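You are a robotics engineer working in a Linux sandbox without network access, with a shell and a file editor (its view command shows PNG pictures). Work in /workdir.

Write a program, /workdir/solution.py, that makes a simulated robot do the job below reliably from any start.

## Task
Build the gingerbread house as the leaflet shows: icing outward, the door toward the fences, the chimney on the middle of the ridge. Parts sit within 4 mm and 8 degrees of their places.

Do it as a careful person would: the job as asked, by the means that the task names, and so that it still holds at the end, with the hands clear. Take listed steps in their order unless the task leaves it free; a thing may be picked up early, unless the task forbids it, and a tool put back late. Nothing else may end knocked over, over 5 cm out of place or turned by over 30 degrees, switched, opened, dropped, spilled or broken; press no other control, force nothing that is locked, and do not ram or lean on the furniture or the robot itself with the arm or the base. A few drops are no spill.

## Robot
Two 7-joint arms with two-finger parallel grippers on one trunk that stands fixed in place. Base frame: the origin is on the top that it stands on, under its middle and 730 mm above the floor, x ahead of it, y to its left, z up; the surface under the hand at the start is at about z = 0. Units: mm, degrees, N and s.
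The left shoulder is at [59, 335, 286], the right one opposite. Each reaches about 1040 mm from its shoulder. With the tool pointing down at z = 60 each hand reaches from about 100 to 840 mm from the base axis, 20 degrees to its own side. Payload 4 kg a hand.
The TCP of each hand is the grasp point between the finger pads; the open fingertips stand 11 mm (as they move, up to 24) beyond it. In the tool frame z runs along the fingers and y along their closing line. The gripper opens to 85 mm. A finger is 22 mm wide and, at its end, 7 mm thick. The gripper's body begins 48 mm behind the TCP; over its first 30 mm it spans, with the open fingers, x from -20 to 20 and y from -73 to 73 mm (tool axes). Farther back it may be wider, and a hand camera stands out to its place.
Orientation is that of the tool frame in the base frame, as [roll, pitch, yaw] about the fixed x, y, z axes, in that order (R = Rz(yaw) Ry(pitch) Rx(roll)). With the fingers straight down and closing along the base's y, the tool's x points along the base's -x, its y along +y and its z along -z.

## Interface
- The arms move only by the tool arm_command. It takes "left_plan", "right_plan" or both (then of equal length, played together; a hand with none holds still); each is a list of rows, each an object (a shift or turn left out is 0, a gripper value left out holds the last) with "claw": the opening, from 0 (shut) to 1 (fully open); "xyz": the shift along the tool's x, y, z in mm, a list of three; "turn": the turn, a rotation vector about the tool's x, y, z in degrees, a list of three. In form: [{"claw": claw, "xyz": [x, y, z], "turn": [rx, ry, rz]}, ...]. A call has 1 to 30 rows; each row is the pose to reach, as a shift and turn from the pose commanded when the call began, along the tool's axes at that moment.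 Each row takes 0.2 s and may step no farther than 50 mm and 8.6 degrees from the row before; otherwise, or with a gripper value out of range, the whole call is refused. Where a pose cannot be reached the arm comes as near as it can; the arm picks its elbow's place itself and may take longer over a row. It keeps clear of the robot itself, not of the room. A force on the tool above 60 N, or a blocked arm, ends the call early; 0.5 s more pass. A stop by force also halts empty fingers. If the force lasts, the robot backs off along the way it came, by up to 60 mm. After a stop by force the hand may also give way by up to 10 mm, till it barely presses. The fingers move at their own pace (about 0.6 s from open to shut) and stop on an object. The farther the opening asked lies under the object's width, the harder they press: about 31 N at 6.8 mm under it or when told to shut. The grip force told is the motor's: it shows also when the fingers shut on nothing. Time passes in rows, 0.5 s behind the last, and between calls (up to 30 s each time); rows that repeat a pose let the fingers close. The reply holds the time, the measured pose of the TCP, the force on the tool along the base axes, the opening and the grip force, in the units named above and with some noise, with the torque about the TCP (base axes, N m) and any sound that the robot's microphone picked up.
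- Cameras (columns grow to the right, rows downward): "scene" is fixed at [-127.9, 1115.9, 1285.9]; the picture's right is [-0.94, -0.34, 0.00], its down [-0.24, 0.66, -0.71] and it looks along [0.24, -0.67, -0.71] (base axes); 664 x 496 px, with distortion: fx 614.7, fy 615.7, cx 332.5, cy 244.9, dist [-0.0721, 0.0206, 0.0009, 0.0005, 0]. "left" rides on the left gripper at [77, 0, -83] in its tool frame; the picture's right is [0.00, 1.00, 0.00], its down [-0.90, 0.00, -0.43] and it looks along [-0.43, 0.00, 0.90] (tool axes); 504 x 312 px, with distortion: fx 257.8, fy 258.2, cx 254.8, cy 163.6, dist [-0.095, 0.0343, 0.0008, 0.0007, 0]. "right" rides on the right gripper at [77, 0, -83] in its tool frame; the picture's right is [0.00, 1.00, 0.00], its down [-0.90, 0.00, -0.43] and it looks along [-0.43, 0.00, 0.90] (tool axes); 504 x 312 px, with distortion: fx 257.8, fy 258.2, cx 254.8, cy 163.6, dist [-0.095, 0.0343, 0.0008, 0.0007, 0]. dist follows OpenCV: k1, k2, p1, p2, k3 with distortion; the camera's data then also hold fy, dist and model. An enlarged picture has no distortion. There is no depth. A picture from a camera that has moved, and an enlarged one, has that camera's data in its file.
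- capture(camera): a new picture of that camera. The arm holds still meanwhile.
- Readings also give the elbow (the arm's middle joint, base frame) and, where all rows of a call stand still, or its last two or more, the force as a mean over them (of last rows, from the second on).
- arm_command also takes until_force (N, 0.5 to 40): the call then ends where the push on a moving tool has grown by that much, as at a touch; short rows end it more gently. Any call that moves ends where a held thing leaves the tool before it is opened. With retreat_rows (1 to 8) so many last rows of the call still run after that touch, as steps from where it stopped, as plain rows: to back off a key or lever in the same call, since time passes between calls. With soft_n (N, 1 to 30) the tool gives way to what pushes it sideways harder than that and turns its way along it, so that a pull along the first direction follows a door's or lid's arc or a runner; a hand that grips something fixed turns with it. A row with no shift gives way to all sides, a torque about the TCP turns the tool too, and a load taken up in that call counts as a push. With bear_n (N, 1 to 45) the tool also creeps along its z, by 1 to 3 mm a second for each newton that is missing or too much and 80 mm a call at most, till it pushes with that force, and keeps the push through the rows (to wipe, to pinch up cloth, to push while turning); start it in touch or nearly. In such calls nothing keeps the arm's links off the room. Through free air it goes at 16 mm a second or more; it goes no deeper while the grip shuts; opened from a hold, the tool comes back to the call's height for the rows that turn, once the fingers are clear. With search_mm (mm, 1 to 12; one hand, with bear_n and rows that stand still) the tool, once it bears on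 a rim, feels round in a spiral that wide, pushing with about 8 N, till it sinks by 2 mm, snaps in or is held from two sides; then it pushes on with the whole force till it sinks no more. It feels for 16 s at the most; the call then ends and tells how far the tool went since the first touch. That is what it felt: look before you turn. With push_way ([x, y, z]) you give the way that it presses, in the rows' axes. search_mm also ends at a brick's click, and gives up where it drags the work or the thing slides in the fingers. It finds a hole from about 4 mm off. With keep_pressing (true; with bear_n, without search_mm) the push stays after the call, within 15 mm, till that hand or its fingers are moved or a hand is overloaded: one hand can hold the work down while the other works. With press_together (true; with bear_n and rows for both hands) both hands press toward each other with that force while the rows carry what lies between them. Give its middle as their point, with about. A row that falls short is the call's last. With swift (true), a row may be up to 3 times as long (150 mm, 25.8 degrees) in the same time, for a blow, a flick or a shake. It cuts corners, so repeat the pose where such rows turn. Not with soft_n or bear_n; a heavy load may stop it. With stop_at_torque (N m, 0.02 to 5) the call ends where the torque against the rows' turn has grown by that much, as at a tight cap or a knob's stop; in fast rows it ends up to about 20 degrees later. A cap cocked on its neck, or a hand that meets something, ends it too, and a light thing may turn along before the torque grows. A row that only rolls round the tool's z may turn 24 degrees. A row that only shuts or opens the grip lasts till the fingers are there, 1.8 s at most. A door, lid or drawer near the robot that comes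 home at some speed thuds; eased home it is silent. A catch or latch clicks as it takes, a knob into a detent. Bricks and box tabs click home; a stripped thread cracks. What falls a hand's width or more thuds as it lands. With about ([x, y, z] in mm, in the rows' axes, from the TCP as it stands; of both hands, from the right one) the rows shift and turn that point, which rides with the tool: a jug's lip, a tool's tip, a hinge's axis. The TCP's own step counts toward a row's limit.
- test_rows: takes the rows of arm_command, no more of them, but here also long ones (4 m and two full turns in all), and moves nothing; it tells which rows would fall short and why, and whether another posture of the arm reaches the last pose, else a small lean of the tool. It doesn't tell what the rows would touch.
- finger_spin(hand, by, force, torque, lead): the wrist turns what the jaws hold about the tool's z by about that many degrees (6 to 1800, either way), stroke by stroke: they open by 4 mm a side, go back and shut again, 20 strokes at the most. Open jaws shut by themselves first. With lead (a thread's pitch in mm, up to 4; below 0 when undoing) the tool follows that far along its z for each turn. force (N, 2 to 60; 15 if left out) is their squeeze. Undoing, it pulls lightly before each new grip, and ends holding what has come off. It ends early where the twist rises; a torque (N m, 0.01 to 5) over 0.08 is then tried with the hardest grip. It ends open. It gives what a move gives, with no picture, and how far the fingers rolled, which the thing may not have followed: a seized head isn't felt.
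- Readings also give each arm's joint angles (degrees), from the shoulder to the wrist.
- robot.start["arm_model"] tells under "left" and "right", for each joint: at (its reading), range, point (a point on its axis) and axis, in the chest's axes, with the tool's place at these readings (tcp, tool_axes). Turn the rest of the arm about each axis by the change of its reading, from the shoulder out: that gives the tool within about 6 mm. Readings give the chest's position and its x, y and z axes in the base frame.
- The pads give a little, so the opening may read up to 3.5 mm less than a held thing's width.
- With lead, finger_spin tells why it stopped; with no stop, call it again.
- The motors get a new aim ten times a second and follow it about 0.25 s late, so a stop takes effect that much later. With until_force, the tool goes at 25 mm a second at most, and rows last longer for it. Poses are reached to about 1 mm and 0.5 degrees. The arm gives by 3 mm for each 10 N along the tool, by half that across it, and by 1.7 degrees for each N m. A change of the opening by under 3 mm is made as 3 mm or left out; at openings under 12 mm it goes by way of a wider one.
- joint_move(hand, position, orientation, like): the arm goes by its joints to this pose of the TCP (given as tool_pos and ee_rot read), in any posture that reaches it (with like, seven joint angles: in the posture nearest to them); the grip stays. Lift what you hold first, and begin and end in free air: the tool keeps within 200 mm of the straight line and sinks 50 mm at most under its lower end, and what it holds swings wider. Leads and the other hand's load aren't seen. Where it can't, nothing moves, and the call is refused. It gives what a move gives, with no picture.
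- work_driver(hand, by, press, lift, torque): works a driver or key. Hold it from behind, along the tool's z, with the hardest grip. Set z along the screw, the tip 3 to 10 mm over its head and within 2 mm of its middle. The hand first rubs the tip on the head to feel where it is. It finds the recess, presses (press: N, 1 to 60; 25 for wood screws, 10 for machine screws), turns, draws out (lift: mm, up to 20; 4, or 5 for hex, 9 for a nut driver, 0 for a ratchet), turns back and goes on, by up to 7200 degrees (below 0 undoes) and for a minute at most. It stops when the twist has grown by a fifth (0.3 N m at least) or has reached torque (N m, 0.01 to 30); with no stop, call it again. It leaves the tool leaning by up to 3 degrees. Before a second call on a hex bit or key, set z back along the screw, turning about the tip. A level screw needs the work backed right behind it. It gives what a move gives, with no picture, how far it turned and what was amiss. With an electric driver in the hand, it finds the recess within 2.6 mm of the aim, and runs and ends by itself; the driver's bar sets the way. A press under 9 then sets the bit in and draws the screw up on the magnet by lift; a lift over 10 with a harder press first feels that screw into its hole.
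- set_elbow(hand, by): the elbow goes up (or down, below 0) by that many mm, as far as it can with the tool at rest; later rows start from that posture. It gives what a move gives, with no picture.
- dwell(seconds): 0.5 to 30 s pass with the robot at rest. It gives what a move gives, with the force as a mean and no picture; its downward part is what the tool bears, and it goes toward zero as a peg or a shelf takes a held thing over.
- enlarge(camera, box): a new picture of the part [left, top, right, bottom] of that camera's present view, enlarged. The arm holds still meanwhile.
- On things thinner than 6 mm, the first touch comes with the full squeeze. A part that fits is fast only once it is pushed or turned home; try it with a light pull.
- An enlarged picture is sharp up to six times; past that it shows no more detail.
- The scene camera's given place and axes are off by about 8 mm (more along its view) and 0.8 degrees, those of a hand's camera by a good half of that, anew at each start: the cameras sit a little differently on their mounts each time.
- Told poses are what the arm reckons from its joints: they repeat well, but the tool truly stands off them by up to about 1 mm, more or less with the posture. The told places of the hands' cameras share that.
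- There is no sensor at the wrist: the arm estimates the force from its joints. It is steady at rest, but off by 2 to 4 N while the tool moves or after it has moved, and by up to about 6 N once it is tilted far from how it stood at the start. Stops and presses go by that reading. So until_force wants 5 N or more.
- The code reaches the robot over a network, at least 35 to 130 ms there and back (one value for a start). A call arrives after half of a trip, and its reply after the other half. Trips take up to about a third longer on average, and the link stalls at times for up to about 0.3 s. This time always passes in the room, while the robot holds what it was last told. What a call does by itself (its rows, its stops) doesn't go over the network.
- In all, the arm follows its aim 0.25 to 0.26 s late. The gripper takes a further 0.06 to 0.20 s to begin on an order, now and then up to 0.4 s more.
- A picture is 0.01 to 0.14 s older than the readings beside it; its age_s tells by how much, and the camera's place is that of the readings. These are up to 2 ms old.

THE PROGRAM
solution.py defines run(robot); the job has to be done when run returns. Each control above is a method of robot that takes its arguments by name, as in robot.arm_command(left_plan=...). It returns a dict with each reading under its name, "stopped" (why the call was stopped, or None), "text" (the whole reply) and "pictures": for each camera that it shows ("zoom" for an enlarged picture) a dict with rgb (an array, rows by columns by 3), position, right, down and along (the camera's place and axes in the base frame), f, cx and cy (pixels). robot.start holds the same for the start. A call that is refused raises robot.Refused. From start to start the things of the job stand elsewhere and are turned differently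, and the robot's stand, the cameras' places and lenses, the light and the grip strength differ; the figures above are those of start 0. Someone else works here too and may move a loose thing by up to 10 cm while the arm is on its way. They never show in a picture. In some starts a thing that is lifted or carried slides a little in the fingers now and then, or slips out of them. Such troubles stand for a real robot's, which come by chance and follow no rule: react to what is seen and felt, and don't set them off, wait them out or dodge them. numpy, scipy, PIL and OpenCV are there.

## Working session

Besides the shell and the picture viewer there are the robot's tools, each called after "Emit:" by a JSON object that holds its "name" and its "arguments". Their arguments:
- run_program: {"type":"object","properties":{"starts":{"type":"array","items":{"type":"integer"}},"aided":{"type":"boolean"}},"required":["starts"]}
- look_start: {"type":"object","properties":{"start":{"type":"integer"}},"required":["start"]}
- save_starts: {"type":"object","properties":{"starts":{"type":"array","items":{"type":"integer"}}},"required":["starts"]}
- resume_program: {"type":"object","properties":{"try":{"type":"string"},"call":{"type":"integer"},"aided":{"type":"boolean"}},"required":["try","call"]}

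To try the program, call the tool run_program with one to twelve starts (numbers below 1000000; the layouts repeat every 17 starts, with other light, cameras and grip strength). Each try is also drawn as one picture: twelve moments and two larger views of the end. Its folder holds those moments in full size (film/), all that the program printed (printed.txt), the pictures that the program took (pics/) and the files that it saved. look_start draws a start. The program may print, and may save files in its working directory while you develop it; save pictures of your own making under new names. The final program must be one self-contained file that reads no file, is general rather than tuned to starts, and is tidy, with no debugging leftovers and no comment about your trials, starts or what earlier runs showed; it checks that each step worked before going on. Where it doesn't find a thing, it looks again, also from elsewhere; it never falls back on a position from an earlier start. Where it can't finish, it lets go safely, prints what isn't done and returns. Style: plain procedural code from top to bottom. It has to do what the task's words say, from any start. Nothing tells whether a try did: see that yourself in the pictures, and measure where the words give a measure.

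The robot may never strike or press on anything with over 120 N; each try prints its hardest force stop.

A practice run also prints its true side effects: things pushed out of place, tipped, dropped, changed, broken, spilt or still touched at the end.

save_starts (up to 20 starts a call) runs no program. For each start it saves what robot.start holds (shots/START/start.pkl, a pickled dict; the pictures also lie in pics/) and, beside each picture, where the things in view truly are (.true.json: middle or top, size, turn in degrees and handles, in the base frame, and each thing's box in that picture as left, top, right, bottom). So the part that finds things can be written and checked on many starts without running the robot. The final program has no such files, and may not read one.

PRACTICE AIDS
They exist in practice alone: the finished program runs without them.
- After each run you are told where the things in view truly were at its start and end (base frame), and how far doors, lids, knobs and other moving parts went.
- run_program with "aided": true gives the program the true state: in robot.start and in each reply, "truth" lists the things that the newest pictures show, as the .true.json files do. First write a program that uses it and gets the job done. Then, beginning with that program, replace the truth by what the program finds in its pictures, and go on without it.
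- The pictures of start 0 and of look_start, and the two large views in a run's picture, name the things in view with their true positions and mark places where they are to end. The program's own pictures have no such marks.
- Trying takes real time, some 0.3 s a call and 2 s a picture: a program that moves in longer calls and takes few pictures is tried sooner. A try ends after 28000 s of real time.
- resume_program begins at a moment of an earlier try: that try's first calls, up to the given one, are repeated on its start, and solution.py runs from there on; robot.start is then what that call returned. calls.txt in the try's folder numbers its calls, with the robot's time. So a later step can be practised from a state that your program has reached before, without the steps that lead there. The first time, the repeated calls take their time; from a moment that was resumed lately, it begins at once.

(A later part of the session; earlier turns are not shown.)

```bash
cd /workdir && cat dev/a_head.py dev/b_model.py dev/c_see.py
```

```text
"""Builds the gingerbread house.

Every piece has a small 3D model. The hand cameras are calibrated on the slotted base, the models are searched for
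and fitted in their pictures, and each piece is picked, checked in the hand, set in its place and checked again.
Poses are 4 x 4 matrices in the robot's base frame; lengths are in mm and angles in degrees.
"""
from heapq import heappop, heappush
from itertools import islice, product

import cv2
import numpy as np
from scipy.ndimage import gaussian_filter1d
from scipy.spatial.distance import cdist
from scipy.spatial.transform import Rotation

SIDE = {'left': 1, 'right': -1}
OTHER = {'left': 'right', 'right': 'left'}
UP = np.array([0., 0, 1])
BOARD = 12.
FLOORS = (3, BOARD + 3, BOARD + 22)
S = {}


class Hitch(Exception):
    """A step did not work out."""


# ---------------------------------------------------------------- poses

def shift(x=0., y=0., z=0.):
    T = np.eye(4)
    T[:3, 3] = x, y, z
    return T


def turn(x=0., y=0., z=0.):
    T = np.eye(4)
    T[:3, :3] = cv2.Rodrigues(np.radians([x, y, z]))[0]
    return T


def inv(T):
    return np.linalg.inv(T)


def put(T, points):
    return np.asarray(points, float) @ T[:3, :3].T + T[:3, 3]


def unit(v):
    return v / np.maximum(np.linalg.norm(v, axis=-1, keepdims=True), 1e-9)


def step_of(d):
    return shift(*d[:3]) @ turn(*d[3:])


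def apart(A, B):
    """The shift and turn that lead from A to B, in the axes of A."""
    D = inv(A) @ B
    return np.r_[D[:3, 3], Rotation.from_matrix(D[:3, :3]).as_rotvec(degrees=True)]


def between(A, B, s):
    return A @ step_of(apart(A, B) * s)


def along_way(T, way, distance):
    return shift(*way * distance) @ T


def angle(a, b):
    return np.degrees(np.arccos(np.clip(unit(a) @ unit(b), -1, 1)))


# ---------------------------------------------------------------- models

BROWN, WHITE, RED, GREEN, YELLOW, ICING, AROUND = range(7)
OUTLINE, STRIPE, PATCH = range(3)
FLAT = turn(z=-90) @ turn(y=-90)


def ring(r, u=0., v=0., n=16):
    a = np.arange(n) * 2 * np.pi / n
    return np.c_[u + r * np.cos(a), v + r * np.sin(a)]


def oblong(u0, u1, v0, v1):
    return np.array([(u0, v0), (u1, v0), (u1, v1), (u0, v1)], float)


def mirrored(half):
    return np.array(half + [(-u, v) for u, v in half[::-1] if u], float)


def side_normals(outline):
    return unit(np.roll(outline, -1, 0) - outline) @ [[0, -1], [1, 0]]


def slab(outline, half, colour=BROWN, at=np.eye(4), rounded=1.):
    """An outline in (y, z), drawn out along x, with rounded edges. It is kept as a core that swells by `rounded`."""
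    after = side_normals(outline)
    before = np.roll(after, 1, 0)
    core = outline - rounded * (before + after) / (1 + (before * after).sum(1, keepdims=True))
    return dict(core=core, half=half - rounded, rounded=rounded, colour=colour, at=at,
                box=np.array([np.r_[-half, outline.min(0)], np.r_[half, outline.max(0)]]))


def block(outline, z0, z1, colour=BROWN, rounded=1.):
    """An outline in (x, y), drawn out along z."""
    return slab(outline, (z1 - z0) / 2, colour, shift(z=(z0 + z1) / 2) @ FLAT, rounded)


def outline_gap(outline, p):
    """Signed distance of 2D points from an outline, below 0 inside."""
    e = np.roll(outline, -1, 0) - outline
    w = p[:, None] - outline
    off = w - e * np.clip((w * e).sum(-1) / (e * e).sum(-1), 0, 1)[..., None]
    side = e[:, 0] * w[..., 1] - e[:, 1] * w[..., 0]
    above, next_above = w[..., 1] >= 0, w[..., 1] >= e[:, 1]
    winding = (above & ~next_above & (side > 0)).sum(1) - (~above & next_above & (side < 0)).sum(1)
    return np.sqrt((off * off).sum(-1).min(1)) * np.where(winding, -1, 1)


def slab_gap(s, p):
    a, b = outline_gap(s['core'], p[:, 1:]), np.abs(p[:, 0]) - s['half']
    return np.hypot(np.maximum(a, 0), np.maximum(b, 0)) + np.minimum(np.maximum(a, b), 0) - s['rounded']


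def along(line, pitch, closed=False):
    """Points and tangents along a 2D line."""
    line = np.array(line, float)
    for a, b in zip(line, np.roll(line, -1, 0) if closed else line[1:]):
        n = max(1, round(np.linalg.norm(b - a) / pitch))
        for i in range(n):
            yield a + (b - a) * (i + .5) / n, unit(b - a)


def spots(outline, pitch, low, high):
    """A grid of 2D points whose distance from the outline lies between low and high."""
    mid, reach = (outline.max(0) + outline.min(0)) / 2, np.ptp(outline, axis=0) / 2 + max(high, 0)
    u, v = (m + pitch * np.arange(-(r // pitch), r // pitch + 1) for m, r in zip(mid, reach))
    p = np.stack(np.meshgrid(u, v), -1).reshape(-1, 2)
    d = outline_gap(outline, p)
    return p[(d > low) & (d < high)]


def model(slabs, stripes=(), patches=(), faces=(), same=(), pitch=3.):
    """A piece: its slabs, and the icing stripes and coloured patches that each of its iced faces carries.

    A face looks along its own -x. Edges are rows of point, tangent, two face normals, type, colour and size;
    marks are rows of point, normal and colour. same lists the turns that leave the piece looking alike.
    """
    edges, marks, skin = [], [], []
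    front = np.array([-1., 0, 0])

    def edge(T, p, t, n1, n2, kind, colour, size):
        R = T[:3, :3]
        edges.append(np.r_[put(T, p), R @ t, R @ n1, R @ n2, kind, colour, size])

    def mark(T, x, points, normal, colour):
        marks.extend(np.r_[put(T, np.r_[x, p]), T[:3, :3] @ normal, colour] for p in points)

    for s in slabs:
        T, o, h, r = s['at'], s['core'], s['half'], s['rounded']
        out = np.c_[np.zeros(len(o)), side_normals(o)]
        for face in (front, -front):
            x = face[0] * h
            for p, t in along(o, pitch, True):
                edge(T, np.r_[x, p], np.r_[0, t], face, np.array([0, t[1], -t[0]]), OUTLINE, s['colour'], r)
            mark(T, face[0] * (h + r), spots(o, np.ptp(o, axis=0).min() / 7 + 1.5, -1e3, r / 2 - 1.5), face, s['colour'])
            for corner, normal in zip(o, unit(out + face) if r > 2 else []):
                mark(T, x + r * normal[0], [corner + r * normal[1:]], normal, s['colour'])
            skin.extend(np.r_[put(T, np.r_[x, p]), r] for p in [*o, *(p for p, _ in along(o, 14, True) if r < 2)])
        for corner, n1, n2 in zip(o, np.roll(out, 1, 0), out):
            for p, _ in along([(-h, 0), (h, 0)], pitch):
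                edge(T, np.r_[p[0], corner], front, n1, n2, OUTLINE, s['colour'], r)
        for p, t in along(o, 8, True):
            for q, _ in along([(-h, 0), (h, 0)], 8):
                mark(T, q[0], [p + r * np.array([t[1], -t[0]])], np.array([0, t[1], -t[0]]), s['colour'])
    plain = np.array(marks)
    marks = []
    for T in faces:
        for line in stripes:
            for p, t in along(line, pitch):
                edge(T, np.r_[-.7, p], np.r_[0, t], front, front, STRIPE, WHITE, 0)
            mark(T, -.7, [p for p, _ in along(line, 2 * pitch)], front, ICING)
        for o, colour, height in patches:
            for p, t in along(o, pitch, True):
                edge(T, np.r_[-height, p], np.r_[0, t], front, np.array([0, t[1], -t[0]]), PATCH, colour, 0)
            mark(T, -height, spots(o, np.ptp(o, axis=0).min() / 5, -1e3, -1.5), front, colour)
        local = put(inv(T), plain[:, :3])
        bare = np.abs(local[:, 0]) > .1
        drawn = [p for line in stripes for p, _ in along(line, 1)]
        near = np.linalg.norm(local[:, None, 1:] - drawn, axis=-1).min(1) if drawn else np.full(len(local), 9.)
        for o, _, _ in patches:
            near = np.minimum(near, outline_gap(o, local[:, 1:]))
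        plain = plain[bare | (near > 3.5)]
    marks = np.array([*plain, *marks])
    free = np.min([slab_gap(s, put(inv(s['at']), marks[:, :3] + marks[:, 3:6] * .5)) for s in slabs], 0) > 0
    skin = np.array(skin)
    mid = ((skin[:, :3] + skin[:, 3:]).max(0) + (skin[:, :3] - skin[:, 3:]).min(0)) / 2
    return dict(slabs=slabs, edges=np.array(edges), marks=marks[free], skin=skin, mid=mid,
                radius=(np.linalg.norm(skin[:, :3] - mid, axis=1) + skin[:, 3]).max(), same=[np.eye(4), *same])


def window(u, v, size):
    h = size / 2
    frame = oblong(u - h, u + h, v - h, v + h)
    return [[*frame, frame[0]], [(u - h, v), (u + h, v)], [(u, v - h), (u, v + h)]]


def base_model():
    m = model([block(oblong(-107.5, 107.5, -130, 130), -22, 0, WHITE, 0)], pitch=7.)
    holes = [np.array([(-18.9, -60.9), (-11.1, -60.9), (-11.1, -60.4), (81.1, -60.4), (81.1, -60.9), (88.9, -60.9),
                       (88.9, 60.9), (81.1, 60.9), (81.1, 60.4), (-11.1, 60.4), (-11.1, 60.9), (-18.9, 60.9)]),
             oblong(-11.1, 81.1, -52.6, 52.6)[::-1], ring(5.4, -53, 40)]
    for side in (1, -1):
        holes += [oblong(-53.9, -46.1, 98 * side - 9.9, 98 * side + 9.9),
                  oblong(-90.9, -83.1, 55 * side - 35.9, 55 * side + 35.9)]
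    rims = [np.r_[p, 0, t, 0, 0, 0, 1, -t[1], t[0], 0, PATCH, WHITE, 0] for o in holes for p, t in along(o, 3.5, True)
            if len(o) != 12 or abs(abs(p[1]) - 60.65) > .01]
    border = [np.r_[p, 0, t, 0, 0, 0, 1, t[1], -t[0], 0, PATCH, WHITE, 0]
              for p, t in along(m['slabs'][0]['core'], 7, True)]
    m['edges'] = np.array(rims + border)
    slots = [np.r_[e[:3] + 3.9 * e[9:12], 0, 0, 1, AROUND] for e in rims[::4]]
    top = [np.r_[e[:3] - 9 * e[9:12], 0, 0, 1, WHITE] for e in rims[::6] + border[::2]]
    m['marks'] = np.array(top + slots + [np.r_[e[:3] + 9 * e[9:12], 0, 0, 1, AROUND] for e in border[::2]])
    return m


def lamp_model():
    m = model([block(ring(4.75), 0, 62, RED), block(ring(8.8), 58.5, 76, YELLOW, 8.5)],
              same=[turn(z=a) for a in range(30, 360, 30)], pitch=1.5)
    m['marks'][m['marks'][:, 6] == RED, 6] = ICING
    height, bands = m['edges'][:, 2], 17.4 + 8.86 * np.arange(5)
    bare = np.abs(height[:, None] - bands).min(1) > 2.5
    rings = [np.r_[p, z, t, 0, unit(p), 0, unit(p), 0, STRIPE, WHITE, 0] for z in bands for p, t in along(ring(5), 2, True)]
    m['edges'] = np.vstack([m['edges'][bare], rings])
    return m


def make_models():
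    face, back = shift(x=-3.5), turn(z=180)
    gable = slab(mirrored([(60, 0), (60, 45.7), (84.4, 72), (77.6, 77.4), (70.5, 68.8), (0, 128)]), 3.5)
    zigzag = [(u + 9.17 * i, v - (u + 9.17 * i) * .839) for i in range(6) for u, v in ((2.6, 120.5), (5.2, 116.7))]
    trim = [zigzag, [(-u, v) for u, v in zigzag]]
    arch = [(17.5, 15), *ring(17.5, 0, 52, 12)[:7], (-17.5, 15)]
    door = np.array([(-15, 15), (15, 15), *ring(15, 0, 52, 12)[:7]])
    lattice = [[(max(-59.5, k - 40), s * (max(-59.5, k - 40) - k)), (min(59.5, k + 40), s * (min(59.5, k + 40) - k))]
               for k in range(-78, 79, 26) for s in (1, -1)]
    fir = mirrored([(9, 0), (9, 17.8), (24.8, 17.8), (16.8, 38), (20.3, 38), (11.7, 56.5), (15.3, 56.5), (0, 81.7)])
    boughs = mirrored([(22.2, 18), (12.3, 37.7), (17.9, 37.7), (8.2, 56), (12.7, 56), (0, 79.3)])
    baubles = [(ring(2.3, u, v, 6), WHITE, .8) for u, v in ((11, 24), (-11, 24), (0, 43), (0, 62))]
    posts = [[(u, 16), (u, 36)] for u in range(-28, 29, 14)] + [[(-31, 28), (31, 28)]]
    notched = np.array([(-16, 0), (-13, 0), (0, 10.8), (13, 0), (16, 0), (16, 43), (-16, 43)])
    return {
        'base': base_model(),
        'door gable': model([gable], trim + [arch] + window(39, 48, 20) + window(-39, 48, 20),
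                            [(door, RED, 2), (ring(6, 0, 98, 12), RED, 1)], [face]),
        'window gable': model([gable], trim + window(0, 50, 32), [(ring(6, 0, 98, 12), GREEN, 1)], [face]),
        'wall': model([slab(oblong(-45, 45, 0, 73), 3.5)], window(20, 40, 24) + window(-20, 40, 24), [], [face]),
        'roof': model([block(oblong(-45.5, 45.5, -65, 65), 0, 7), block(ring(10.7), 1, 25, RED, 4.5)],
                      lattice, [], [shift(z=7) @ turn(y=90)], [back], 4.),
        'chimney': model([slab(notched, 13), block(oblong(-14.5, 14.5, -17.5, 17.5), 43, 47, WHITE)], same=[back], pitch=2.),
        'fir': model([slab(fir, 3.5)], [], [(boughs, GREEN, .3), *baubles], [face, back @ face], [back]),
        'lamp': lamp_model(),
        'fence': model([slab(oblong(-35, 35, 0, 40), 3.5)], posts, [], [face, back @ face], [back]),
    }


MODELS = make_models()
TIPS = {'roof': [np.eye(4)], 'chimney': [turn(x=90), turn(y=90), turn(x=180)], 'lamp': [turn(y=86.5)],
        'fir': [turn(y=90)], 'fence': [turn(y=90)]}
FOOT = {'door gable': 60, 'window gable': 60, 'wall': 45, 'fence': 35, 'fir': 9, 'lamp': 3}


# ---------------------------------------------------------------- pictures

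def make_view(picture, hand, balls):
    """A picture without distortion, with its camera and the balls that stand for the robot at that moment."""
    f, cx, cy = picture['f'], picture['cx'] - .5, picture['cy'] - .5
    K = np.array([[f, 0, cx], [0, picture.get('fy', f), cy], [0, 0, 1]])
    image = np.ascontiguousarray(picture['rgb'])
    inside = np.ones(image.shape[:2], np.uint8)
    if picture.get('dist') is not None:
        size = (int(image.shape[1] * 2.15), int(image.shape[0] * 2.15))
        lens, K = K, np.array([[2 * f, 0, size[0] / 2], [0, 2 * f, size[1] / 2], [0, 0, 1]])
        maps = cv2.initUndistortRectifyMap(lens, np.array(picture['dist'], float), None, K, size, cv2.CV_32FC1)
        image = cv2.remap(image, *maps, cv2.INTER_CUBIC, borderMode=cv2.BORDER_REPLICATE)
        inside = cv2.remap(inside, *maps, cv2.INTER_NEAREST)
    told = shift(*picture['position'])
    u, _, v = np.linalg.svd(np.array([picture['right'], picture['down'], picture['along']], float).T)
    told[:3, :3] = u @ v
    inside = cv2.erode(inside, np.ones((9, 9), np.uint8), borderValue=0)
    return dict(image=cv2.GaussianBlur(image, (0, 0), .8), inside=inside, K=K, told=told, hand=hand, balls=balls,
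                camera=told @ step_of(S['mount'][hand]))


def project(K, camera, points):
    p = put(inv(camera), points) @ K.T
    return p[..., :2] / np.maximum(p[..., 2:], 1e-3), p[..., 2]


def sample(image, pixels):
    pixels = np.clip(pixels, -1e4, 1e4).astype(np.float32)
    return cv2.remap(image, pixels.reshape(len(pixels), -1, 2), None, cv2.INTER_LINEAR)


def soft(x, low, high):
    return np.clip((x - low) / (high - low), 0, 1)


def tints(rgb, hand):
    """How much each pixel looks like gingerbread, icing, red, green and yellow candy."""
    r, g, b = np.moveaxis(rgb.astype(np.float32) * S['balance'][hand] + np.float32(3), -1, 0)
    red, warm = (r - g) / (r + g), (g - b) / (g + b)
    lit = soft(r + g + b, 30, 60)
    candy, sour = soft(red - warm, .14, .28), soft(red - warm, -.16, -.3)
    return np.stack([soft(1.5 * red - .5 * warm, .09, .27) * (1 - candy) * (1 - sour) * lit,
                     soft(red + warm, .2, .08) * soft(r + g + b, 150, 260),
                     candy * lit, soft(red, .04, -.05) * soft(warm, .12, .22) * lit,
                     sour * soft(red, .02, .06) * soft(red, .32, .2)], -1)


def solids_of(kind, T):
    return [(s, T @ s['at']) for s in MODELS[kind]['slabs']]


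def hidden(points, view, solids):
    """Which points the solids or the robot hide from the camera."""
< truncated lines 332-352 >
    sight = unit(eye - E[:, :3])
    f1, f2 = (sight * E[:, 6:9]).sum(1), (sight * E[:, 9:12]).sum(1)
    keep = np.where(E[:, 12] == OUTLINE, f1 * f2 < 0, f1 > .25) & (np.abs((sight * E[:, 3:6]).sum(1)) < .9)
    E = E[keep]
    across = unit(np.cross(sight[keep], E[:, 3:6]))
    outward = E[:, 9:12] + E[:, 6:9] * (E[:, 12:13] == OUTLINE)
    across *= np.where((across * outward).sum(1) < 0, -1, 1)[:, None]
    return E, E[:, :3] + E[:, 14:15] * across, across


def match(kind, T, view, solids, reach):
    """Seeks each visible edge of a model within reach of where it should lie in a picture.

    Gives rows of the model's point, the edge's normal in the picture, where along that normal it was found,
    mm per pixel, and how sure that is (0 where nothing was found).
    """
    E, local, across = facing_edges(kind, put(inv(T), view['camera'][:3, 3]))
    P = put(T, local)
    pixel, depth = project(view['K'], view['camera'], P)
    keep = (depth > 40) & (sample(view['inside'], pixel)[:, 0] > 0) if len(P) else np.zeros(0, bool)
    if keep.any():
        lifted = local + np.where(E[:, 12:13] == OUTLINE, across * .8, E[:, 6:9] * .5)
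        keep[keep] = ~hidden(put(T, lifted[keep]), view, solids_of(kind, T) + solids)
    if keep.sum() < 3:
        return np.zeros((0, 8))
    E, local, P, pixel, depth, across = E[keep], local[keep], P[keep], pixel[keep], depth[keep], across[keep]
    tangent = unit(project(view['K'], view['camera'], P + E[:, 3:6] @ T[:3, :3].T)[0] - pixel)
    normal = tangent @ [[0, 1], [-1, 0]]
    normal *= np.sign(((project(view['K'], view['camera'], P + across @ T[:3, :3].T)[0] - pixel) * normal).sum(1))[:, None]
    scale = depth / view['K'][0, 0]
    pitch = max(.15, np.median(scale) * .6)
    side = int(round(max(1.3, 2.6 * np.median(scale)) / pitch))
    n = int(np.ceil(reach / pitch)) + 2 * side
    offsets = np.arange(-n, n + 1) * pitch
    line = pixel[:, None] + normal[:, None] * (offsets / scale[:, None])[..., None]
    rgb = np.mean([sample(view['image'], line + (tangent * a / scale[:, None])[:, None]) for a in (-.7, 0, .7)], 0)
    rgb = gaussian_filter1d(rgb, 1., axis=1)
    rows, colour = np.arange(len(E)), E[:, 13].astype(int)
    every = tints(rgb, view['hand'])
    tint, brown = every[rows, :, colour], every[..., BROWN]
    in_shade = np.isin(colour, (RED, YELLOW))[:, None] * brown + ((colour == WHITE) & (E[:, 12] == OUTLINE))[:, None] * (1 - brown)
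    inner, outer = soft(np.roll(tint + .4 * in_shade, side, 1), .1, .6), np.roll(tint, -side, 1)
    level = np.log(rgb + 12)
    jump = np.roll(level, side, 1) - np.roll(level, -side, 1)
    contrast = np.linalg.norm(jump, axis=-1) + 2 * np.abs(jump[..., 0] - jump[..., 1])
    shape = np.linalg.norm(np.gradient(rgb, axis=1), axis=-1)
    strength = soft(contrast, .08, .6) * inner * (1 - np.where(colour == BROWN, .5, .8)[:, None] * outer)
    pale = (colour == WHITE) & (E[:, 12] != STRIPE)
    shape[pale] = -np.gradient(rgb[pale, :, 2], axis=1)
    strength[pale] = (soft(jump[..., 2], .04, .3) * inner)[pale]
    thin = E[:, 12] == STRIPE
    wide = int(round(side * .6 + 1.1 / pitch))
    blue = gaussian_filter1d(rgb[thin, :, 2], .6 / pitch, axis=1)
    shape[thin] = 2 * blue - np.roll(blue, wide, 1) - np.roll(blue, -wide, 1)
    strength[thin] = soft(np.log((blue + 12) / (np.maximum(np.roll(blue, wide, 1), np.roll(blue, -wide, 1)) + 12)), .04, .3)
    peak = (shape >= np.roll(shape, 1, 1)) & (shape > np.roll(shape, -1, 1)) & (np.abs(offsets) <= reach)
    peak &= shape > .45 * np.max([np.roll(shape, k, 1) for k in range(-side, side + 1)], 0)
    best = np.argmax(peak * strength * (1 - .5 * (offsets / reach) ** 2), 1).clip(1, 2 * n - 1)
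    a, b, c = shape[rows, best - 1], shape[rows, best], shape[rows, best + 1]
    found = offsets[best] + pitch * np.clip(.5 * (a - c) / np.minimum(a - 2 * b + c, -1e-6), -.5, .5)
    return np.c_[local, normal, (pixel * normal).sum(1) + found / scale, scale, (peak * strength)[rows, best]]


def misses(rows, T, K, camera):
    """How far, in mm, the model's edges lie from those found."""
    return ((project(K, camera, put(T, rows[:, :3]))[0] * rows[:, 3:5]).sum(1) - rows[:, 5]) * rows[:, 6]


def settle(residuals, weights, slack, x, scale):
    """Robust Gauss-Newton steps from x; slack tells how far each unknown is expected to lie from 0."""
    for _ in range(4):
        r = residuals(x)
        J = np.array([residuals(x + .01 * e) - r for e in np.eye(len(x))]).T / .01
        w = weights / (1 + (r / scale) ** 2) ** 2 / (2 * scale) ** 2
        x = x - np.linalg.solve(J.T @ (J * w[:, None]) + np.diag(1 / slack ** 2), J.T @ (w * r) + x / slack ** 2)
    return x


def fit(kind, T, views, solids, slack=(8, 8, 8, 8, 8, 8), reaches=(6, 4, 2.5, 1.5, 1.5), about=None):
    """Fits a model's pose to pictures. Gives the pose, the share of its visible edges found there, and their number.

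    slack is along and about the axes of the pose `about`, by default the base frame's axes at the model's middle.
    """
    about = shift(*put(T, MODELS[kind]['mid'])) if about is None else about
    rest, x = inv(about) @ T, np.zeros(6)
    for reach in reaches:
        found = [(match(kind, T, v, solids, reach), v) for v in views]
        found = [(rows, v) for rows, v in found if len(rows)]
        if not found:
            return T, 0., 0
        every = np.vstack([rows for rows, _ in found])

        def residuals(x):
            pose = about @ step_of(x) @ rest
            return np.concatenate([misses(rows, pose, v['K'], v['camera']) for rows, v in found])

        x = settle(residuals, every[:, 7] / (.5 + every[:, 6]) ** 2, np.array(slack, float), x, reach / 2.5)
        T = about @ step_of(x) @ rest
    return T, float(np.mean(soft(every[:, 7], 0, .3) * soft(np.abs(residuals(x)), 1.3, .6))), len(every)


def calibrate(hand, views, base):
    """Finds how a hand's camera sits on its mount, and the base, from several views of the base."""
    x = np.r_[S['mount'][hand], np.zeros(6), np.zeros(3 * len(views))]
    slack = np.r_[[5] * 3, [.8] * 3, 20, 20, 10, .05, .05, 10, [.15] * 3 * len(views)]

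    def camera(x, i):
        return shift(*x[12 + 3 * i:15 + 3 * i]) @ views[i]['told'] @ step_of(x[:6])

    for reach in (12, 8, 5, 3, 2, 1.5):
        for i, v in enumerate(views):
            v['camera'] = camera(x, i)
        found = [match('base', base @ step_of(x[6:12]), v, [], reach) for v in views]

        def residuals(x):
            pose = base @ step_of(x[6:12])
            return np.concatenate([misses(rows, pose, views[i]['K'], camera(x, i)) for i, rows in enumerate(found)])

        weights = np.concatenate([rows[:, 7] for rows in found])
        x = settle(residuals, weights, slack, x, reach / 2.5)
    S['mount'][hand] = x[:6]
    for v in views:
        v['camera'] = v['told'] @ step_of(x[:6])
    return base @ step_of(x[6:12]), np.mean((weights > .2) & (np.abs(residuals(x)) < .8))


def white_balance(hand, views, base):
    marks = MODELS['base']['marks']
    top = put(base, marks[marks[:, 6] == WHITE, :3])
    rgb = np.vstack([sample(v['image'], project(v['K'], v['camera'], top)[0])[:, 0] for v in views]).astype(float)
    rgb = rgb[rgb.min(1) > 60]
    rgb = rgb[rgb.max(1) <= max(250, np.percentile(rgb.max(1), 20))]
    cast = np.median(rgb / rgb.mean(1, keepdims=True), 0)
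    S['balance'][hand] = (1 / cast).astype(np.float32)


def tint_map(view):
    """The tints of a picture at half its size; thin pale lines count as icing."""
    if 'tints' not in view:
        rgb = cv2.pyrDown(view['image'])
        t = tints(rgb, view['hand'])
        blue = np.log(rgb[..., 2] + np.float32(12))
        size = int(view['K'][0, 0] / 170) * 2 + 1
        line = soft(cv2.morphologyEx(blue, cv2.MORPH_TOPHAT, np.ones((size, size), np.uint8)), .12, .55)
        t[..., WHITE] *= soft(cv2.morphologyEx(blue, cv2.MORPH_BLACKHAT, np.ones((2 * size + 1,) * 2, np.uint8)), .3, .1)
        line = cv2.dilate(line, np.ones((2, 2), np.uint8)) * (1 - t[..., RED])
        t[..., WHITE] = np.maximum(t[..., WHITE], line)
        t = np.dstack([t, line]) * view['inside'][::2, ::2, None]
        view['tints'] = cv2.GaussianBlur(t.astype(np.float32), (0, 0), view['K'][0, 0] / 600)
    return view['tints']


def uncovered(view, solids):
    """A mask at the size of the tints that is 0 where the solids show."""
    mask = view['inside'][::2, ::2].copy()
    for s, T in solids:
        ends = [project(view['K'], view['camera'], put(T, np.c_[np.full(len(s['core']), x), s['core']])) for x in s['box'][:, 0]]
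        depth = min(d.min() for _, d in ends)
        if depth > 30:
            a, b = (np.round(p / 2).astype(np.int32) for p, _ in ends)
            for shape in [a, b, *np.stack([a, np.roll(a, 1, 0), np.roll(b, 1, 0), b], 1)]:
                cv2.fillPoly(mask, [shape], 0)
                cv2.polylines(mask, [shape], True, 0, int((s['rounded'] + 1) * view['K'][0, 0] / depth) + 1)
    return mask


def unexplained(view, solids):
    """The tints of a picture without the known pieces and the base's white, and last where anything can be seen."""
    mask = uncovered(view, [(s, T) for s, T in solids if s['colour'] != WHITE or s['half'] < 5])
    for ball, (pixel, depth) in zip(view['balls'], zip(*project(view['K'], view['camera'], view['balls'][:, :3]))):
        if depth > ball[3] + 15 and ball[2] > 150:
            cv2.circle(mask, np.round(pixel / 2).astype(int).tolist(), int(ball[3] * view['K'][0, 0] / depth / 2), 0, -1)
    t = np.dstack([tint_map(view), np.ones_like(mask)]) * mask[..., None]
    t[..., WHITE] *= uncovered(view, solids)
    return t.astype(np.float32)


def template(kind, T, eye):
    """Points, tints and weights that give a high sum where the model stands as T."""
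    eye = put(inv(T), eye)
    marks = MODELS[kind]['marks']
    marks = marks[(unit(eye - marks[:, :3]) * marks[:, 3:6]).sum(1) > .15]
    E, local, across = facing_edges(kind, eye)
    rim = np.c_[local + 5 * across, E[:, 13]][E[:, 12] == OUTLINE][::2]
    rows = [np.zeros((0, 5))]
    for colour in set(marks[:, 6]) - {AROUND}:
        own = marks[marks[:, 6] == colour, :3]
        rest = np.vstack([rim[rim[:, 3] == colour, :3], marks[marks[:, 6] != colour, :3]])
        for points, weight in ((own, 1), (rest, -1)):
            points = points[::len(points) // 70 + 1]
            if len(points):
                rows.append(np.c_[points, np.tile([colour, weight * min(1, len(own) / 12) / len(points)], (len(points), 1))])
    rows = np.vstack(rows)
    return put(T, rows[:, :3]), rows[:, 3].astype(int), rows[:, 4].astype(np.float32)


def sweep(kind, rests, views, solids, region, count):
    """Slides a model over region (x0, x1, y0, y1) in each of its resting poses; gives the likeliest poses."""
    cell, n = 3., 50
    pad = int(MODELS[kind]['radius'] / cell) + 5
    hits, maps = [], [unexplained(v, solids) for v in views]
    for x0 in np.arange(region[0], region[1], n * cell):
        for y0 in np.arange(region[2], region[3], n * cell):
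            middle = shift(x0 + n * cell / 2, y0 + n * cell / 2)
            score, cover = np.zeros((2, len(rests), AROUND, n, n), np.float32)
            for v, tint in zip(views, maps):
                onto = np.diag([.5, .5, 1]) @ v['K'] @ inv(v['camera'])[:3]
                corners = put(middle, np.c_[ring(60, n=6), np.full(6, 30)])
                pixel, depth = project(v['K'], v['camera'], corners)
                if not (sample(v['inside'], pixel)[:, 0] * (depth > 50) * (depth < 600)).any():
                    continue
                shapes = [template(kind, middle @ T, v['camera'][:3, 3]) for T in rests]
                cells = [np.round((p - middle[:3, 3]) / cell).astype(int) for p, _, _ in shapes]
                levels = np.unique(np.concatenate([c[:, 2] for c in cells]))
                planes = [onto @ [[cell, 0, x0 - pad * cell], [0, cell, y0 - pad * cell], [0, 0, z * cell], [0, 0, 1]] for z in levels]
                stack = np.array([cv2.warpPerspective(tint, H, (n + 2 * pad,) * 2, flags=cv2.INTER_LINEAR | cv2.WARP_INVERSE_MAP)
                                  for H in planes]).transpose(0, 3, 1, 2).copy()
                windows = np.lib.stride_tricks.sliding_window_view(stack, (n, n), (2, 3))
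                for k, (c, (_, colour, weight)) in enumerate(zip(cells, shapes)):
                    j, i = (c[:, :2] + pad).clip(0, 2 * pad).T
                    level = np.searchsorted(levels, c[:, 2])
                    for t in set(colour):
                        m = colour == t
                        score[k, t] += np.einsum('m,mij->ij', weight[m], windows[level[m], t, i[m], j[m]])
                        m = np.flatnonzero(m & (weight > 0))
                        cover[k, t] += weight[m].sum() * windows[level[m[::6]], AROUND, i[m[::6]], j[m[::6]]].mean(0)
            say = cover / (cover + .3)
            score = np.exp((say * np.log(np.maximum(score / (cover + .5), 0) + .03)).sum(1) / (say.sum(1) + 1e-3)) * say.max(1)
            best = score.max(0)
            for i, j in np.argwhere((best == cv2.dilate(best, np.ones((7, 7), np.uint8))) & (best > .08)):
                hits.append((best[i, j], shift(x0 + j * cell, y0 + i * cell) @ rests[score[:, i, j].argmax()]))
    kept = []
    for score, T in sorted(hits, key=lambda h: -h[0]):
        if len(kept) < count and all(np.linalg.norm(put(T, MODELS[kind]['mid']) - put(K, MODELS[kind]['mid'])) > 10 for _, K in kept):
            kept.append((score, T))
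    return kept


def looks_right(kind, T, views, solids):
    """How well the colours in the pictures agree with a model at this pose, from 0 to 1; the hand's shade is left out."""
    marks = MODELS[kind]['marks']
    marks = marks[marks[:, 6] != AROUND]
    points, seen = put(T, marks[:, :3] + .6 * marks[:, 3:6]), []
    for v in views:
        pixel, depth = project(v['K'], v['camera'], points)
        ok = (unit(v['camera'][:3, 3] - points) * (marks[:, 3:6] @ T[:3, :3].T)).sum(1) > .3
        ok &= (depth > 40) & (sample(v['inside'], pixel)[:, 0] > 0)
        ok &= (marks[:, 6] == BROWN) | (ball_gap(np.c_[points, np.zeros(len(points))], v['balls']) > 18)
        if ok.any():
            ok[ok] = ~hidden(points[ok], v, solids_of(kind, T) + solids)
        if ok.any():
            colour = marks[ok, 6].astype(int)
            seen.append(np.c_[colour, sample(tint_map(v), pixel[ok] / 2)[np.arange(ok.sum()), 0, colour]])
    seen = np.vstack(seen + [np.zeros((0, 2))])
    shares = [soft(seen[seen[:, 0] == c, 1].mean(), .03, .45) for c in range(AROUND) if (seen[:, 0] == c).sum() > 7]
    return float(np.prod(shares) ** .5) if shares else .3


def resting(kind, tip, floor, yaws):
    """Poses of a model tipped by `tip`, on a floor, with its middle over the origin, one for each yaw."""
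    m = MODELS[kind]
    skin = moved_balls(tip, m['skin'])
    rest = shift(*-put(tip, m['mid'])[:2], floor - (skin[:, 2] - skin[:, 3]).min()) @ tip
    return [turn(z=yaw) @ rest for yaw in yaws]
```

```bash
cd /workdir && sed -n 52,80p dev/c_see.py; cat dev/d_arm.py dev/e_move.py
```

```text
def hidden(points, view, solids):
    """Which points the solids or the robot hide from the camera."""
    eye = view['camera'][:3, 3]
    reach = np.linalg.norm(eye - points, axis=1)
    rays = (eye - points) / reach[:, None]
    to = view['balls'][:, :3] - points[:, None]
    t = np.einsum('nbk,nk->nb', to, rays)
    out = ((t > 0) & (t < reach[:, None]) & ((to * to).sum(-1) - t * t < view['balls'][:, 3] ** 2)).any(1)
    for s, T in solids:
        p, d = put(inv(T), points), rays @ T[:3, :3]
        ends = (s['box'][:, None] - p) / np.where(np.abs(d) < 1e-6, 1e-6, d)
        near, far = np.maximum(ends.min(0).max(1), 0), np.minimum(ends.max(0).min(1), reach)
        i = np.flatnonzero((far - near > .3) & ~out)
        if len(i):
            t = near[i, None] + (far - near)[i, None] * np.linspace(.05, .95, 8)
            q = (p[i, None] + d[i, None] * t[..., None]).reshape(-1, 3)
            out[i] = (slab_gap(s, q).reshape(len(i), -1) < -.15).any(1)
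    return out


def facing_edges(kind, eye):
    """The model's edges that show from eye, their places and the way that leads out across each."""
    E = MODELS[kind]['edges']
    sight = unit(eye - E[:, :3])
    f1, f2 = (sight * E[:, 6:9]).sum(1), (sight * E[:, 9:12]).sum(1)
    keep = np.where(E[:, 12] == OUTLINE, f1 * f2 < 0, f1 > .25) & (np.abs((sight * E[:, 3:6]).sum(1)) < .9)
    E = E[keep]

# ---------------------------------------------------------------- the arms

UPPER, FORE, HAND = 421., 314., 310.
CAMERA = (77, 0, -83)
LIMITS = np.array([[-168, -40, -168, 12, -168, -113, -168], [168, 100, 168, 143, 168, 113, 168]])
PARKS = [(0, -10, 0, 85, 0, 75), (0, -15, 0, 75, 0, 40)]


def shoulder(hand):
    return np.array([60., 330. * SIDE[hand], 286.])


def tool(hand):
    T = shift(*S['reading'][hand + '_tool_pos'])
    T[:3, :3] = Rotation.from_euler('xyz', S['reading'][hand + '_ee_rot'], degrees=True).as_matrix()
    return T


def leeway(q):
    """How far joint angles stay from their limits and from a straight wrist."""
    return min((q - LIMITS[0]).min(), (LIMITS[1] - q).min(), np.abs(q[..., 5]).min() - 8)


def joints_for(hand, T):
    """Joint angles that reach a pose with the elbow up, or None."""
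    m = SIDE[hand]
    w = T[:3, 3] - HAND * T[:3, 2] - shoulder(hand)
    d = np.linalg.norm(w)
    if not 200 < d < UPPER + FORE:
        return None
    swing = np.degrees(np.arctan2(w[1], w[0]))
    lift = np.degrees(np.arccos(w[2] / d) - np.arccos((UPPER ** 2 + d * d - FORE ** 2) / (2 * UPPER * d)))
    bend = np.degrees(np.arccos((d * d - UPPER ** 2 - FORE ** 2) / (2 * UPPER * FORE)))
    W = (turn(z=swing) @ turn(y=lift + bend))[:3, :3].T @ T[:3, :3] * [-1, -1, 1]
    a, b, c = np.degrees([np.arctan2(W[1, 2], W[0, 2]), np.arccos(np.clip(W[2, 2], -1, 1)), np.arctan2(W[2, 1], -W[2, 0])])
    if abs(a) > 110:
        a, b, c = a - 180 * np.sign(a), -b, c - 180 * np.sign(c)
    q = np.array([-m * swing, lift, 0, bend, m * a, b, m * c])
    return q if leeway(q) > 0 else None


def forward(hand, T):
    """Joint angles that reach a pose without swinging the elbow back toward the camera's pole, or None."""
    q = joints_for(hand, T)
    return q if q is not None and abs(q[0]) < 100 and leeway(q) > 3 else None


def pose_of(hand, q):
    """The tool's pose and the elbow's place for given joint angles."""
    m = SIDE[hand]
    elbow = shift(*shoulder(hand)) @ turn(z=-m * q[0]) @ turn(y=q[1]) @ shift(z=UPPER)
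    wrist = elbow @ turn(z=m * q[2]) @ turn(y=q[3]) @ shift(z=FORE)
    return wrist @ turn(z=m * q[4]) @ turn(y=q[5]) @ turn(z=m * q[6] + 180) @ shift(z=HAND), elbow[:3, 3]


def fingertip(opening):
    return 24 - 13 * (opening / 85) ** 2.2


def hand_balls(opening):
    """Balls (x, y, z, radius) that fill the gripper, in its own frame."""
    tip, h = fingertip(opening), opening / 2
    finger = [(x, h + 3.7, tip - z, 3.7) for x in (-7.5, 0, 7.5) for z in (3.7, 10, 17, 24, 31, 38)]
    finger += [(x, h + 9, tip - z, 5) for x in (-5, 5) for z in (28, 38)]
    knuckle, elbow = (h + 8, tip - 47), (h + 25, tip - 51.5)
    outer = [knuckle, *np.linspace(elbow, (55 + .155 * h, -64 - .56 * h), 9)]
    finger += [(x, y, z, 7.5) for x in (-7.5, 7.5) for y, z in outer]
    finger += [(x, y, z, 8) for x in (-11.5, 11.5) for y, z in np.linspace(knuckle, (13, -77), 5)[1:4]]
    finger += [(0, 42, -76 - .25 * h, 13), (0, 16, -80, 22)]
    body = [(0, 0, -115, 42), (0, 0, -160, 46), (0, 0, -205, 48), (0, 0, -255, 48), (0, 0, -HAND, 55),
            (81, 0, -106, 22), (55, 0, -122, 18), (-45, 0, -107, 20)]
    return np.array(finger + [(x, -y, z, r) for x, y, z, r in finger] + body)


def moved_balls(T, balls):
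    return np.c_[put(T, balls[:, :3]), balls[:, 3]]


def rod(a, b, radius, n):
    return np.c_[np.linspace(a, b, n), np.full(n, radius)]


def link_balls(hand, T, elbow):
    return np.vstack([rod(shoulder(hand), elbow, 58, 9)[3:], rod(elbow, put(T, [0, 0, -HAND]), 52, 7)[1:-1]])


def arm_balls(hand):
    T, r = tool(hand), S['reading']
    return np.vstack([moved_balls(T, hand_balls(r[hand + '_opening'])), link_balls(hand, T, np.array(r[hand + '_elbow']))])


STAND = np.vstack([rod(shoulder(hand) * [1, 1, 0], shoulder(hand) * [1, 1, .55], 48, 9) for hand in SIDE]
                  + [rod(shoulder(hand) * [1, 1, .7], shoulder(hand), 60, 3) for hand in SIDE]
                  + [rod([60, -10, 20], [60, -10, 100], 62, 3), rod([30, -10, 140], [-130, -10, 950], 45, 16)])



# ---------------------------------------------------------------- room to move

def standing(but=None):
    """The solids of the base, the racks and the pieces whose places are known."""
    return S['fixed'] + [s for p in S['pieces'] if p['T'] is not None and p is not but for s in solids_of(p['kind'], p['T'])]


def room_gap(balls):
    """How far balls stay from the table, the board and the bounds of the work space around the base."""
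    x, y, _ = put(inv(S['base']), balls[:, :3]).T
    z = balls[:, 2]
    board = np.max([np.abs(x - 25) - 150, np.abs(y) - 400, z - BOARD], 0)
    sides = np.minimum(np.interp(x, [0, 80, 160, 260], [660, 590, 520, 480]) - y, y + 620)
    dresser = np.max([12 - x, 458 - y, z - 212], 0)
    leaflet = np.maximum((160 + .72 * z - x) / 1.232, np.maximum(z - 330, np.abs(y - 70) - 250))
    behind = np.maximum(205 - x, z - 120)
    return np.min([z - 130 * S['unseen'], board, sides, dresser, leaflet, behind, 430 - x], 0) - balls[:, 3]


def ball_gap(balls, others):
    return (cdist(balls[:, :3], others[:, :3]) - others[:, 3]).min(1) - balls[:, 3]


def solid_gap(balls, solids):
    gap = np.full(len(balls), 50.)
    for s, T in solids:
        p = (balls[:, :3] - T[:3, 3]) @ T[:3, :3]
        near = np.flatnonzero(np.maximum(s['box'][0] - p, p - s['box'][1]).max(1) - balls[:, 3] < gap)
        if len(near):
            gap[near] = np.minimum(gap[near], slab_gap(s, p[near]) - balls[near, 3])
    return gap


def arm_at(hand, q, riding):
    T, elbow = pose_of(hand, q)
    return np.vstack([moved_balls(T, riding), link_balls(hand, T, elbow)])


def gaps(hand, postures, riding, solids, robot=STAND):
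    """The least room that an arm has in each posture, with balls riding on its tool."""
    balls = np.vstack([arm_at(hand, q, riding) for q in postures])
    gap = np.min([room_gap(balls), solid_gap(balls, solids), ball_gap(balls, robot)], 0)
    return gap.reshape(len(postures), -1).min(1)


def postures_along(hand, poses):
    """Postures along the straight lines through some poses, or None where the arm cannot follow them."""
    postures = [joints_for(hand, poses[0])]
    for A, B in zip(poses, poses[1:]):
        d = apart(A, B)
        postures += [joints_for(hand, A @ step_of(d * s)) for s in np.linspace(0, 1, int(np.abs(d).max() / 6) + 2)[1:]]
    if all(q is not None for q in postures) and np.abs(np.diff(postures, axis=0)).max(initial=0) < 25:
        return postures


def room_along(hand, poses, riding, solids):
    """The least room along the straight lines through some poses; a joint near its limit counts as little room."""
    postures = postures_along(hand, poses)
    return min(gaps(hand, postures, riding, solids).min(), 2 * leeway(np.array(postures)) - 2) if postures else -99.


def stand_off(hand, T, way, riding, solids):
    """The nearest pose along a way from T in which the arm has room all round, or None."""
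    for distance in range(24, 190, 12):
        q = joints_for(hand, along_way(T, way, distance))
        if q is None:
            return None
        if gaps(hand, [q], riding, solids)[0] > 18:
            return along_way(T, way, distance)


def loaded(opening, kind, in_hand):
    return np.vstack([hand_balls(opening), moved_balls(in_hand, MODELS[kind]['skin'])])


def riding_on(hand):
    piece, opening = S['held'].get(hand), S['reading'][hand + '_opening']
    return loaded(opening, piece['kind'], piece['in hand']) if piece else hand_balls(opening)


def rest_of_robot(hand):
    """Balls for the stand, the other arm with its load, and the room which that arm is about to need."""
    other = OTHER[hand]
    return np.vstack([STAND, arm_balls(other), moved_balls(tool(other), riding_on(other)), *S['claimed'][other]])


def raised(hand, q, height):
    """A posture with the tool lifted to a height: straight up where the arm can do that, else from the shoulder."""
    T = pose_of(hand, q)[0]
    if T[2, 3] > height - 15:
        return q
    straight = joints_for(hand, shift(z=height - T[2, 3]) @ T)
    if straight is not None and np.abs(straight - q).max() < 90:
        return straight
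    while pose_of(hand, q)[0][2, 3] < height and q[1] > LIMITS[0, 1] + 5:
        q = q - [0, 3, 0, 0, 0, 0, 0]
    return q


def route(hand, T, effort=300):
    """Postures that lead to a pose by a short, low way with room to spare, or None."""
    start, end = np.array(S['reading'][hand + '_joint angles']), joints_for(hand, T)
    if end is None:
        return None
    scene = riding_on(hand), standing(S['held'].get(hand)), rest_of_robot(hand)
    first, last = gaps(hand, [start, end], *scene)
    if last < 2:
        return None

    def clear(a, b):
        path = np.linspace(a, b, int(np.abs(b - a).max() / 2.5) + 2)
        need = np.minimum(*(min(gap / 2, gap - 3) + np.abs(path - q).max(1) / 2 for gap, q in ((first, start), (last, end))))
        return all((gaps(hand, path[i::4], *scene) > np.minimum(need[i::4], 25)).all() for i in range(min(4, len(path))))

    if clear(start, end):
        return legs([start, end])
    lifts = np.array([raised(hand, q, height) for q in (start, end) for height in range(120, 540, 50)])
    around = np.vstack([lifts, lifts, (lifts + lifts[::-1]) / 2, np.tile([*PARKS[0], end[6]], (12, 1))])
    detours = np.clip(S['dice'].normal(around, [20, 12, 0, 15, 30, 25, 30]), *LIMITS)
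    vias = np.unique(np.vstack([lifts, detours]), axis=0)
    stops = np.vstack([start, end, vias[gaps(hand, vias, *scene) > 20]])
    toll = [0, 0] + [10 + pose_of(hand, q)[0][2, 3] / 10 for q in stops[2:]]
    length = cdist(stops, stops, 'chebyshev') + cdist(stops, stops, 'cityblock') / 10
    queue, reached = [(0., 0., [0])], set()
    while queue and effort:
        _, cost, way = heappop(queue)
        if way[-1] not in reached:
            effort -= 1
            if len(way) == 1 or clear(*stops[way[-2:]]):
                if way[-1] == 1:
                    return legs(stops[way])
                reached.add(way[-1])
                for i, more in enumerate(cost + length[way[-1]] + toll):
                    heappush(queue, (more + 1.5 * length[i, 1], more, way + [i]))


def legs(stops):
    return [q for a, b in zip(stops, stops[1:]) for q in np.linspace(a, b, int(np.abs(b - a).max() / 100) + 2)[1:]]


# ---------------------------------------------------------------- moving

def act(control, **arguments):
    """Calls a control, takes in the readings, and sees that nothing has left the fingers. Tells why it stopped."""
    try:
        reading = S['reading'] = getattr(S['robot'], control)(**arguments)
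    except S['robot'].Refused as refusal:
        raise Hitch(str(refusal))
    for hand, piece in list(S['held'].items()):
        piece['T'] = tool(hand) @ piece['in hand']
        slack = reading[hand + '_grasp_force'] < 1 and reading[hand + '_opening'] < piece['opening'] - .2
        if slack or 'left the tool' in (reading['stopped'] or ''):
            del S['held'][hand]
            piece['last seen'], piece['T'], S['aim'] = piece['T'], None, {h: tool(h) for h in SIDE}
            raise Hitch('it slipped out of the fingers')
    return reading['stopped']


def jaws(hand, opening):
    if S['jaws'][hand] != min(opening, 85):
        S['jaws'][hand] = min(opening, 85)
        act('arm_command', **{hand + '_plan': [{'claw': S['jaws'][hand] / 85}] * 2})


def glide(hand, T, pace=12., feel=False):
    """Goes straight to a pose, in rows of `pace` mm; with feel it stops at a touch. Tells whether it got there."""
    start = S['aim'][hand]
    d = apart(start, T)
    length = np.linalg.norm(d[:3])
    n = min(int(max(length / pace, np.linalg.norm(d[3:]) / 4)) + 1, 30)
    rows = [{'xyz': list(d[:3] * s), 'turn': list(d[3:] * s)} for s in np.linspace(0, 1, n + 1)[1:]]
    stopped = act('arm_command', **{hand + '_plan': rows}, **({'until_force': 7} if feel else {}))
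    if not stopped:
        S['aim'][hand] = T
    elif "on the row's line" in stopped and length > 1:
        S['aim'][hand] = between(start, T, np.clip(apart(start, tool(hand))[:3] @ d[:3] / length ** 2, 0, 1))
    else:
        S['aim'][hand] = tool(hand)
    return not stopped


def follow(hand, stops):
    for q in stops:
        T = pose_of(hand, q)[0]
        stopped = act('joint_move', hand=hand, position=list(T[:3, 3]), like=list(q),
                      orientation=list(Rotation.from_matrix(T[:3, :3]).as_euler('xyz', degrees=True)))
        S['aim'][hand] = T
        if stopped or np.abs(apart(T, tool(hand))).max() > 5:
            S['aim'][hand] = tool(hand)
            raise Hitch('the arm was stopped on its way')


def park(hand, posture=PARKS[0]):
    """Takes a hand up and out of the other one's way, the other one first where that is in its way."""
    S['claimed'][OTHER[hand]] = []
    for mover in (hand, OTHER[hand], hand):
        T = pose_of(mover, [*posture, np.clip(S['reading'][mover + '_joint angles'][6], -150, 150)])[0]
        stops = [] if np.abs(apart(T, tool(mover))).max() < 15 else route(mover, T)
        if stops is not None:
            follow(mover, stops)
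            if mover == hand:
                return
    raise Hitch('no way to clear the %s hand' % hand)


def travel(hand, T):
    stops = route(hand, T)
    for posture in PARKS:
        if not stops and OTHER[hand] not in S['held']:
            park(OTHER[hand], posture)
            stops = route(hand, T)
    if not stops:
        raise Hitch('no free way for the %s hand' % hand)
    follow(hand, stops)


def claim(hand, poses, riding):
    """Keeps the other arm out of the room that this one needs at these poses."""
    room = np.vstack([arm_at(hand, joints_for(hand, T), riding) for T in poses])
    for posture in PARKS:
        if ball_gap(room, arm_balls(OTHER[hand])).min() < 30:
            park(OTHER[hand], posture)
    S['claimed'][hand] = [room]
```

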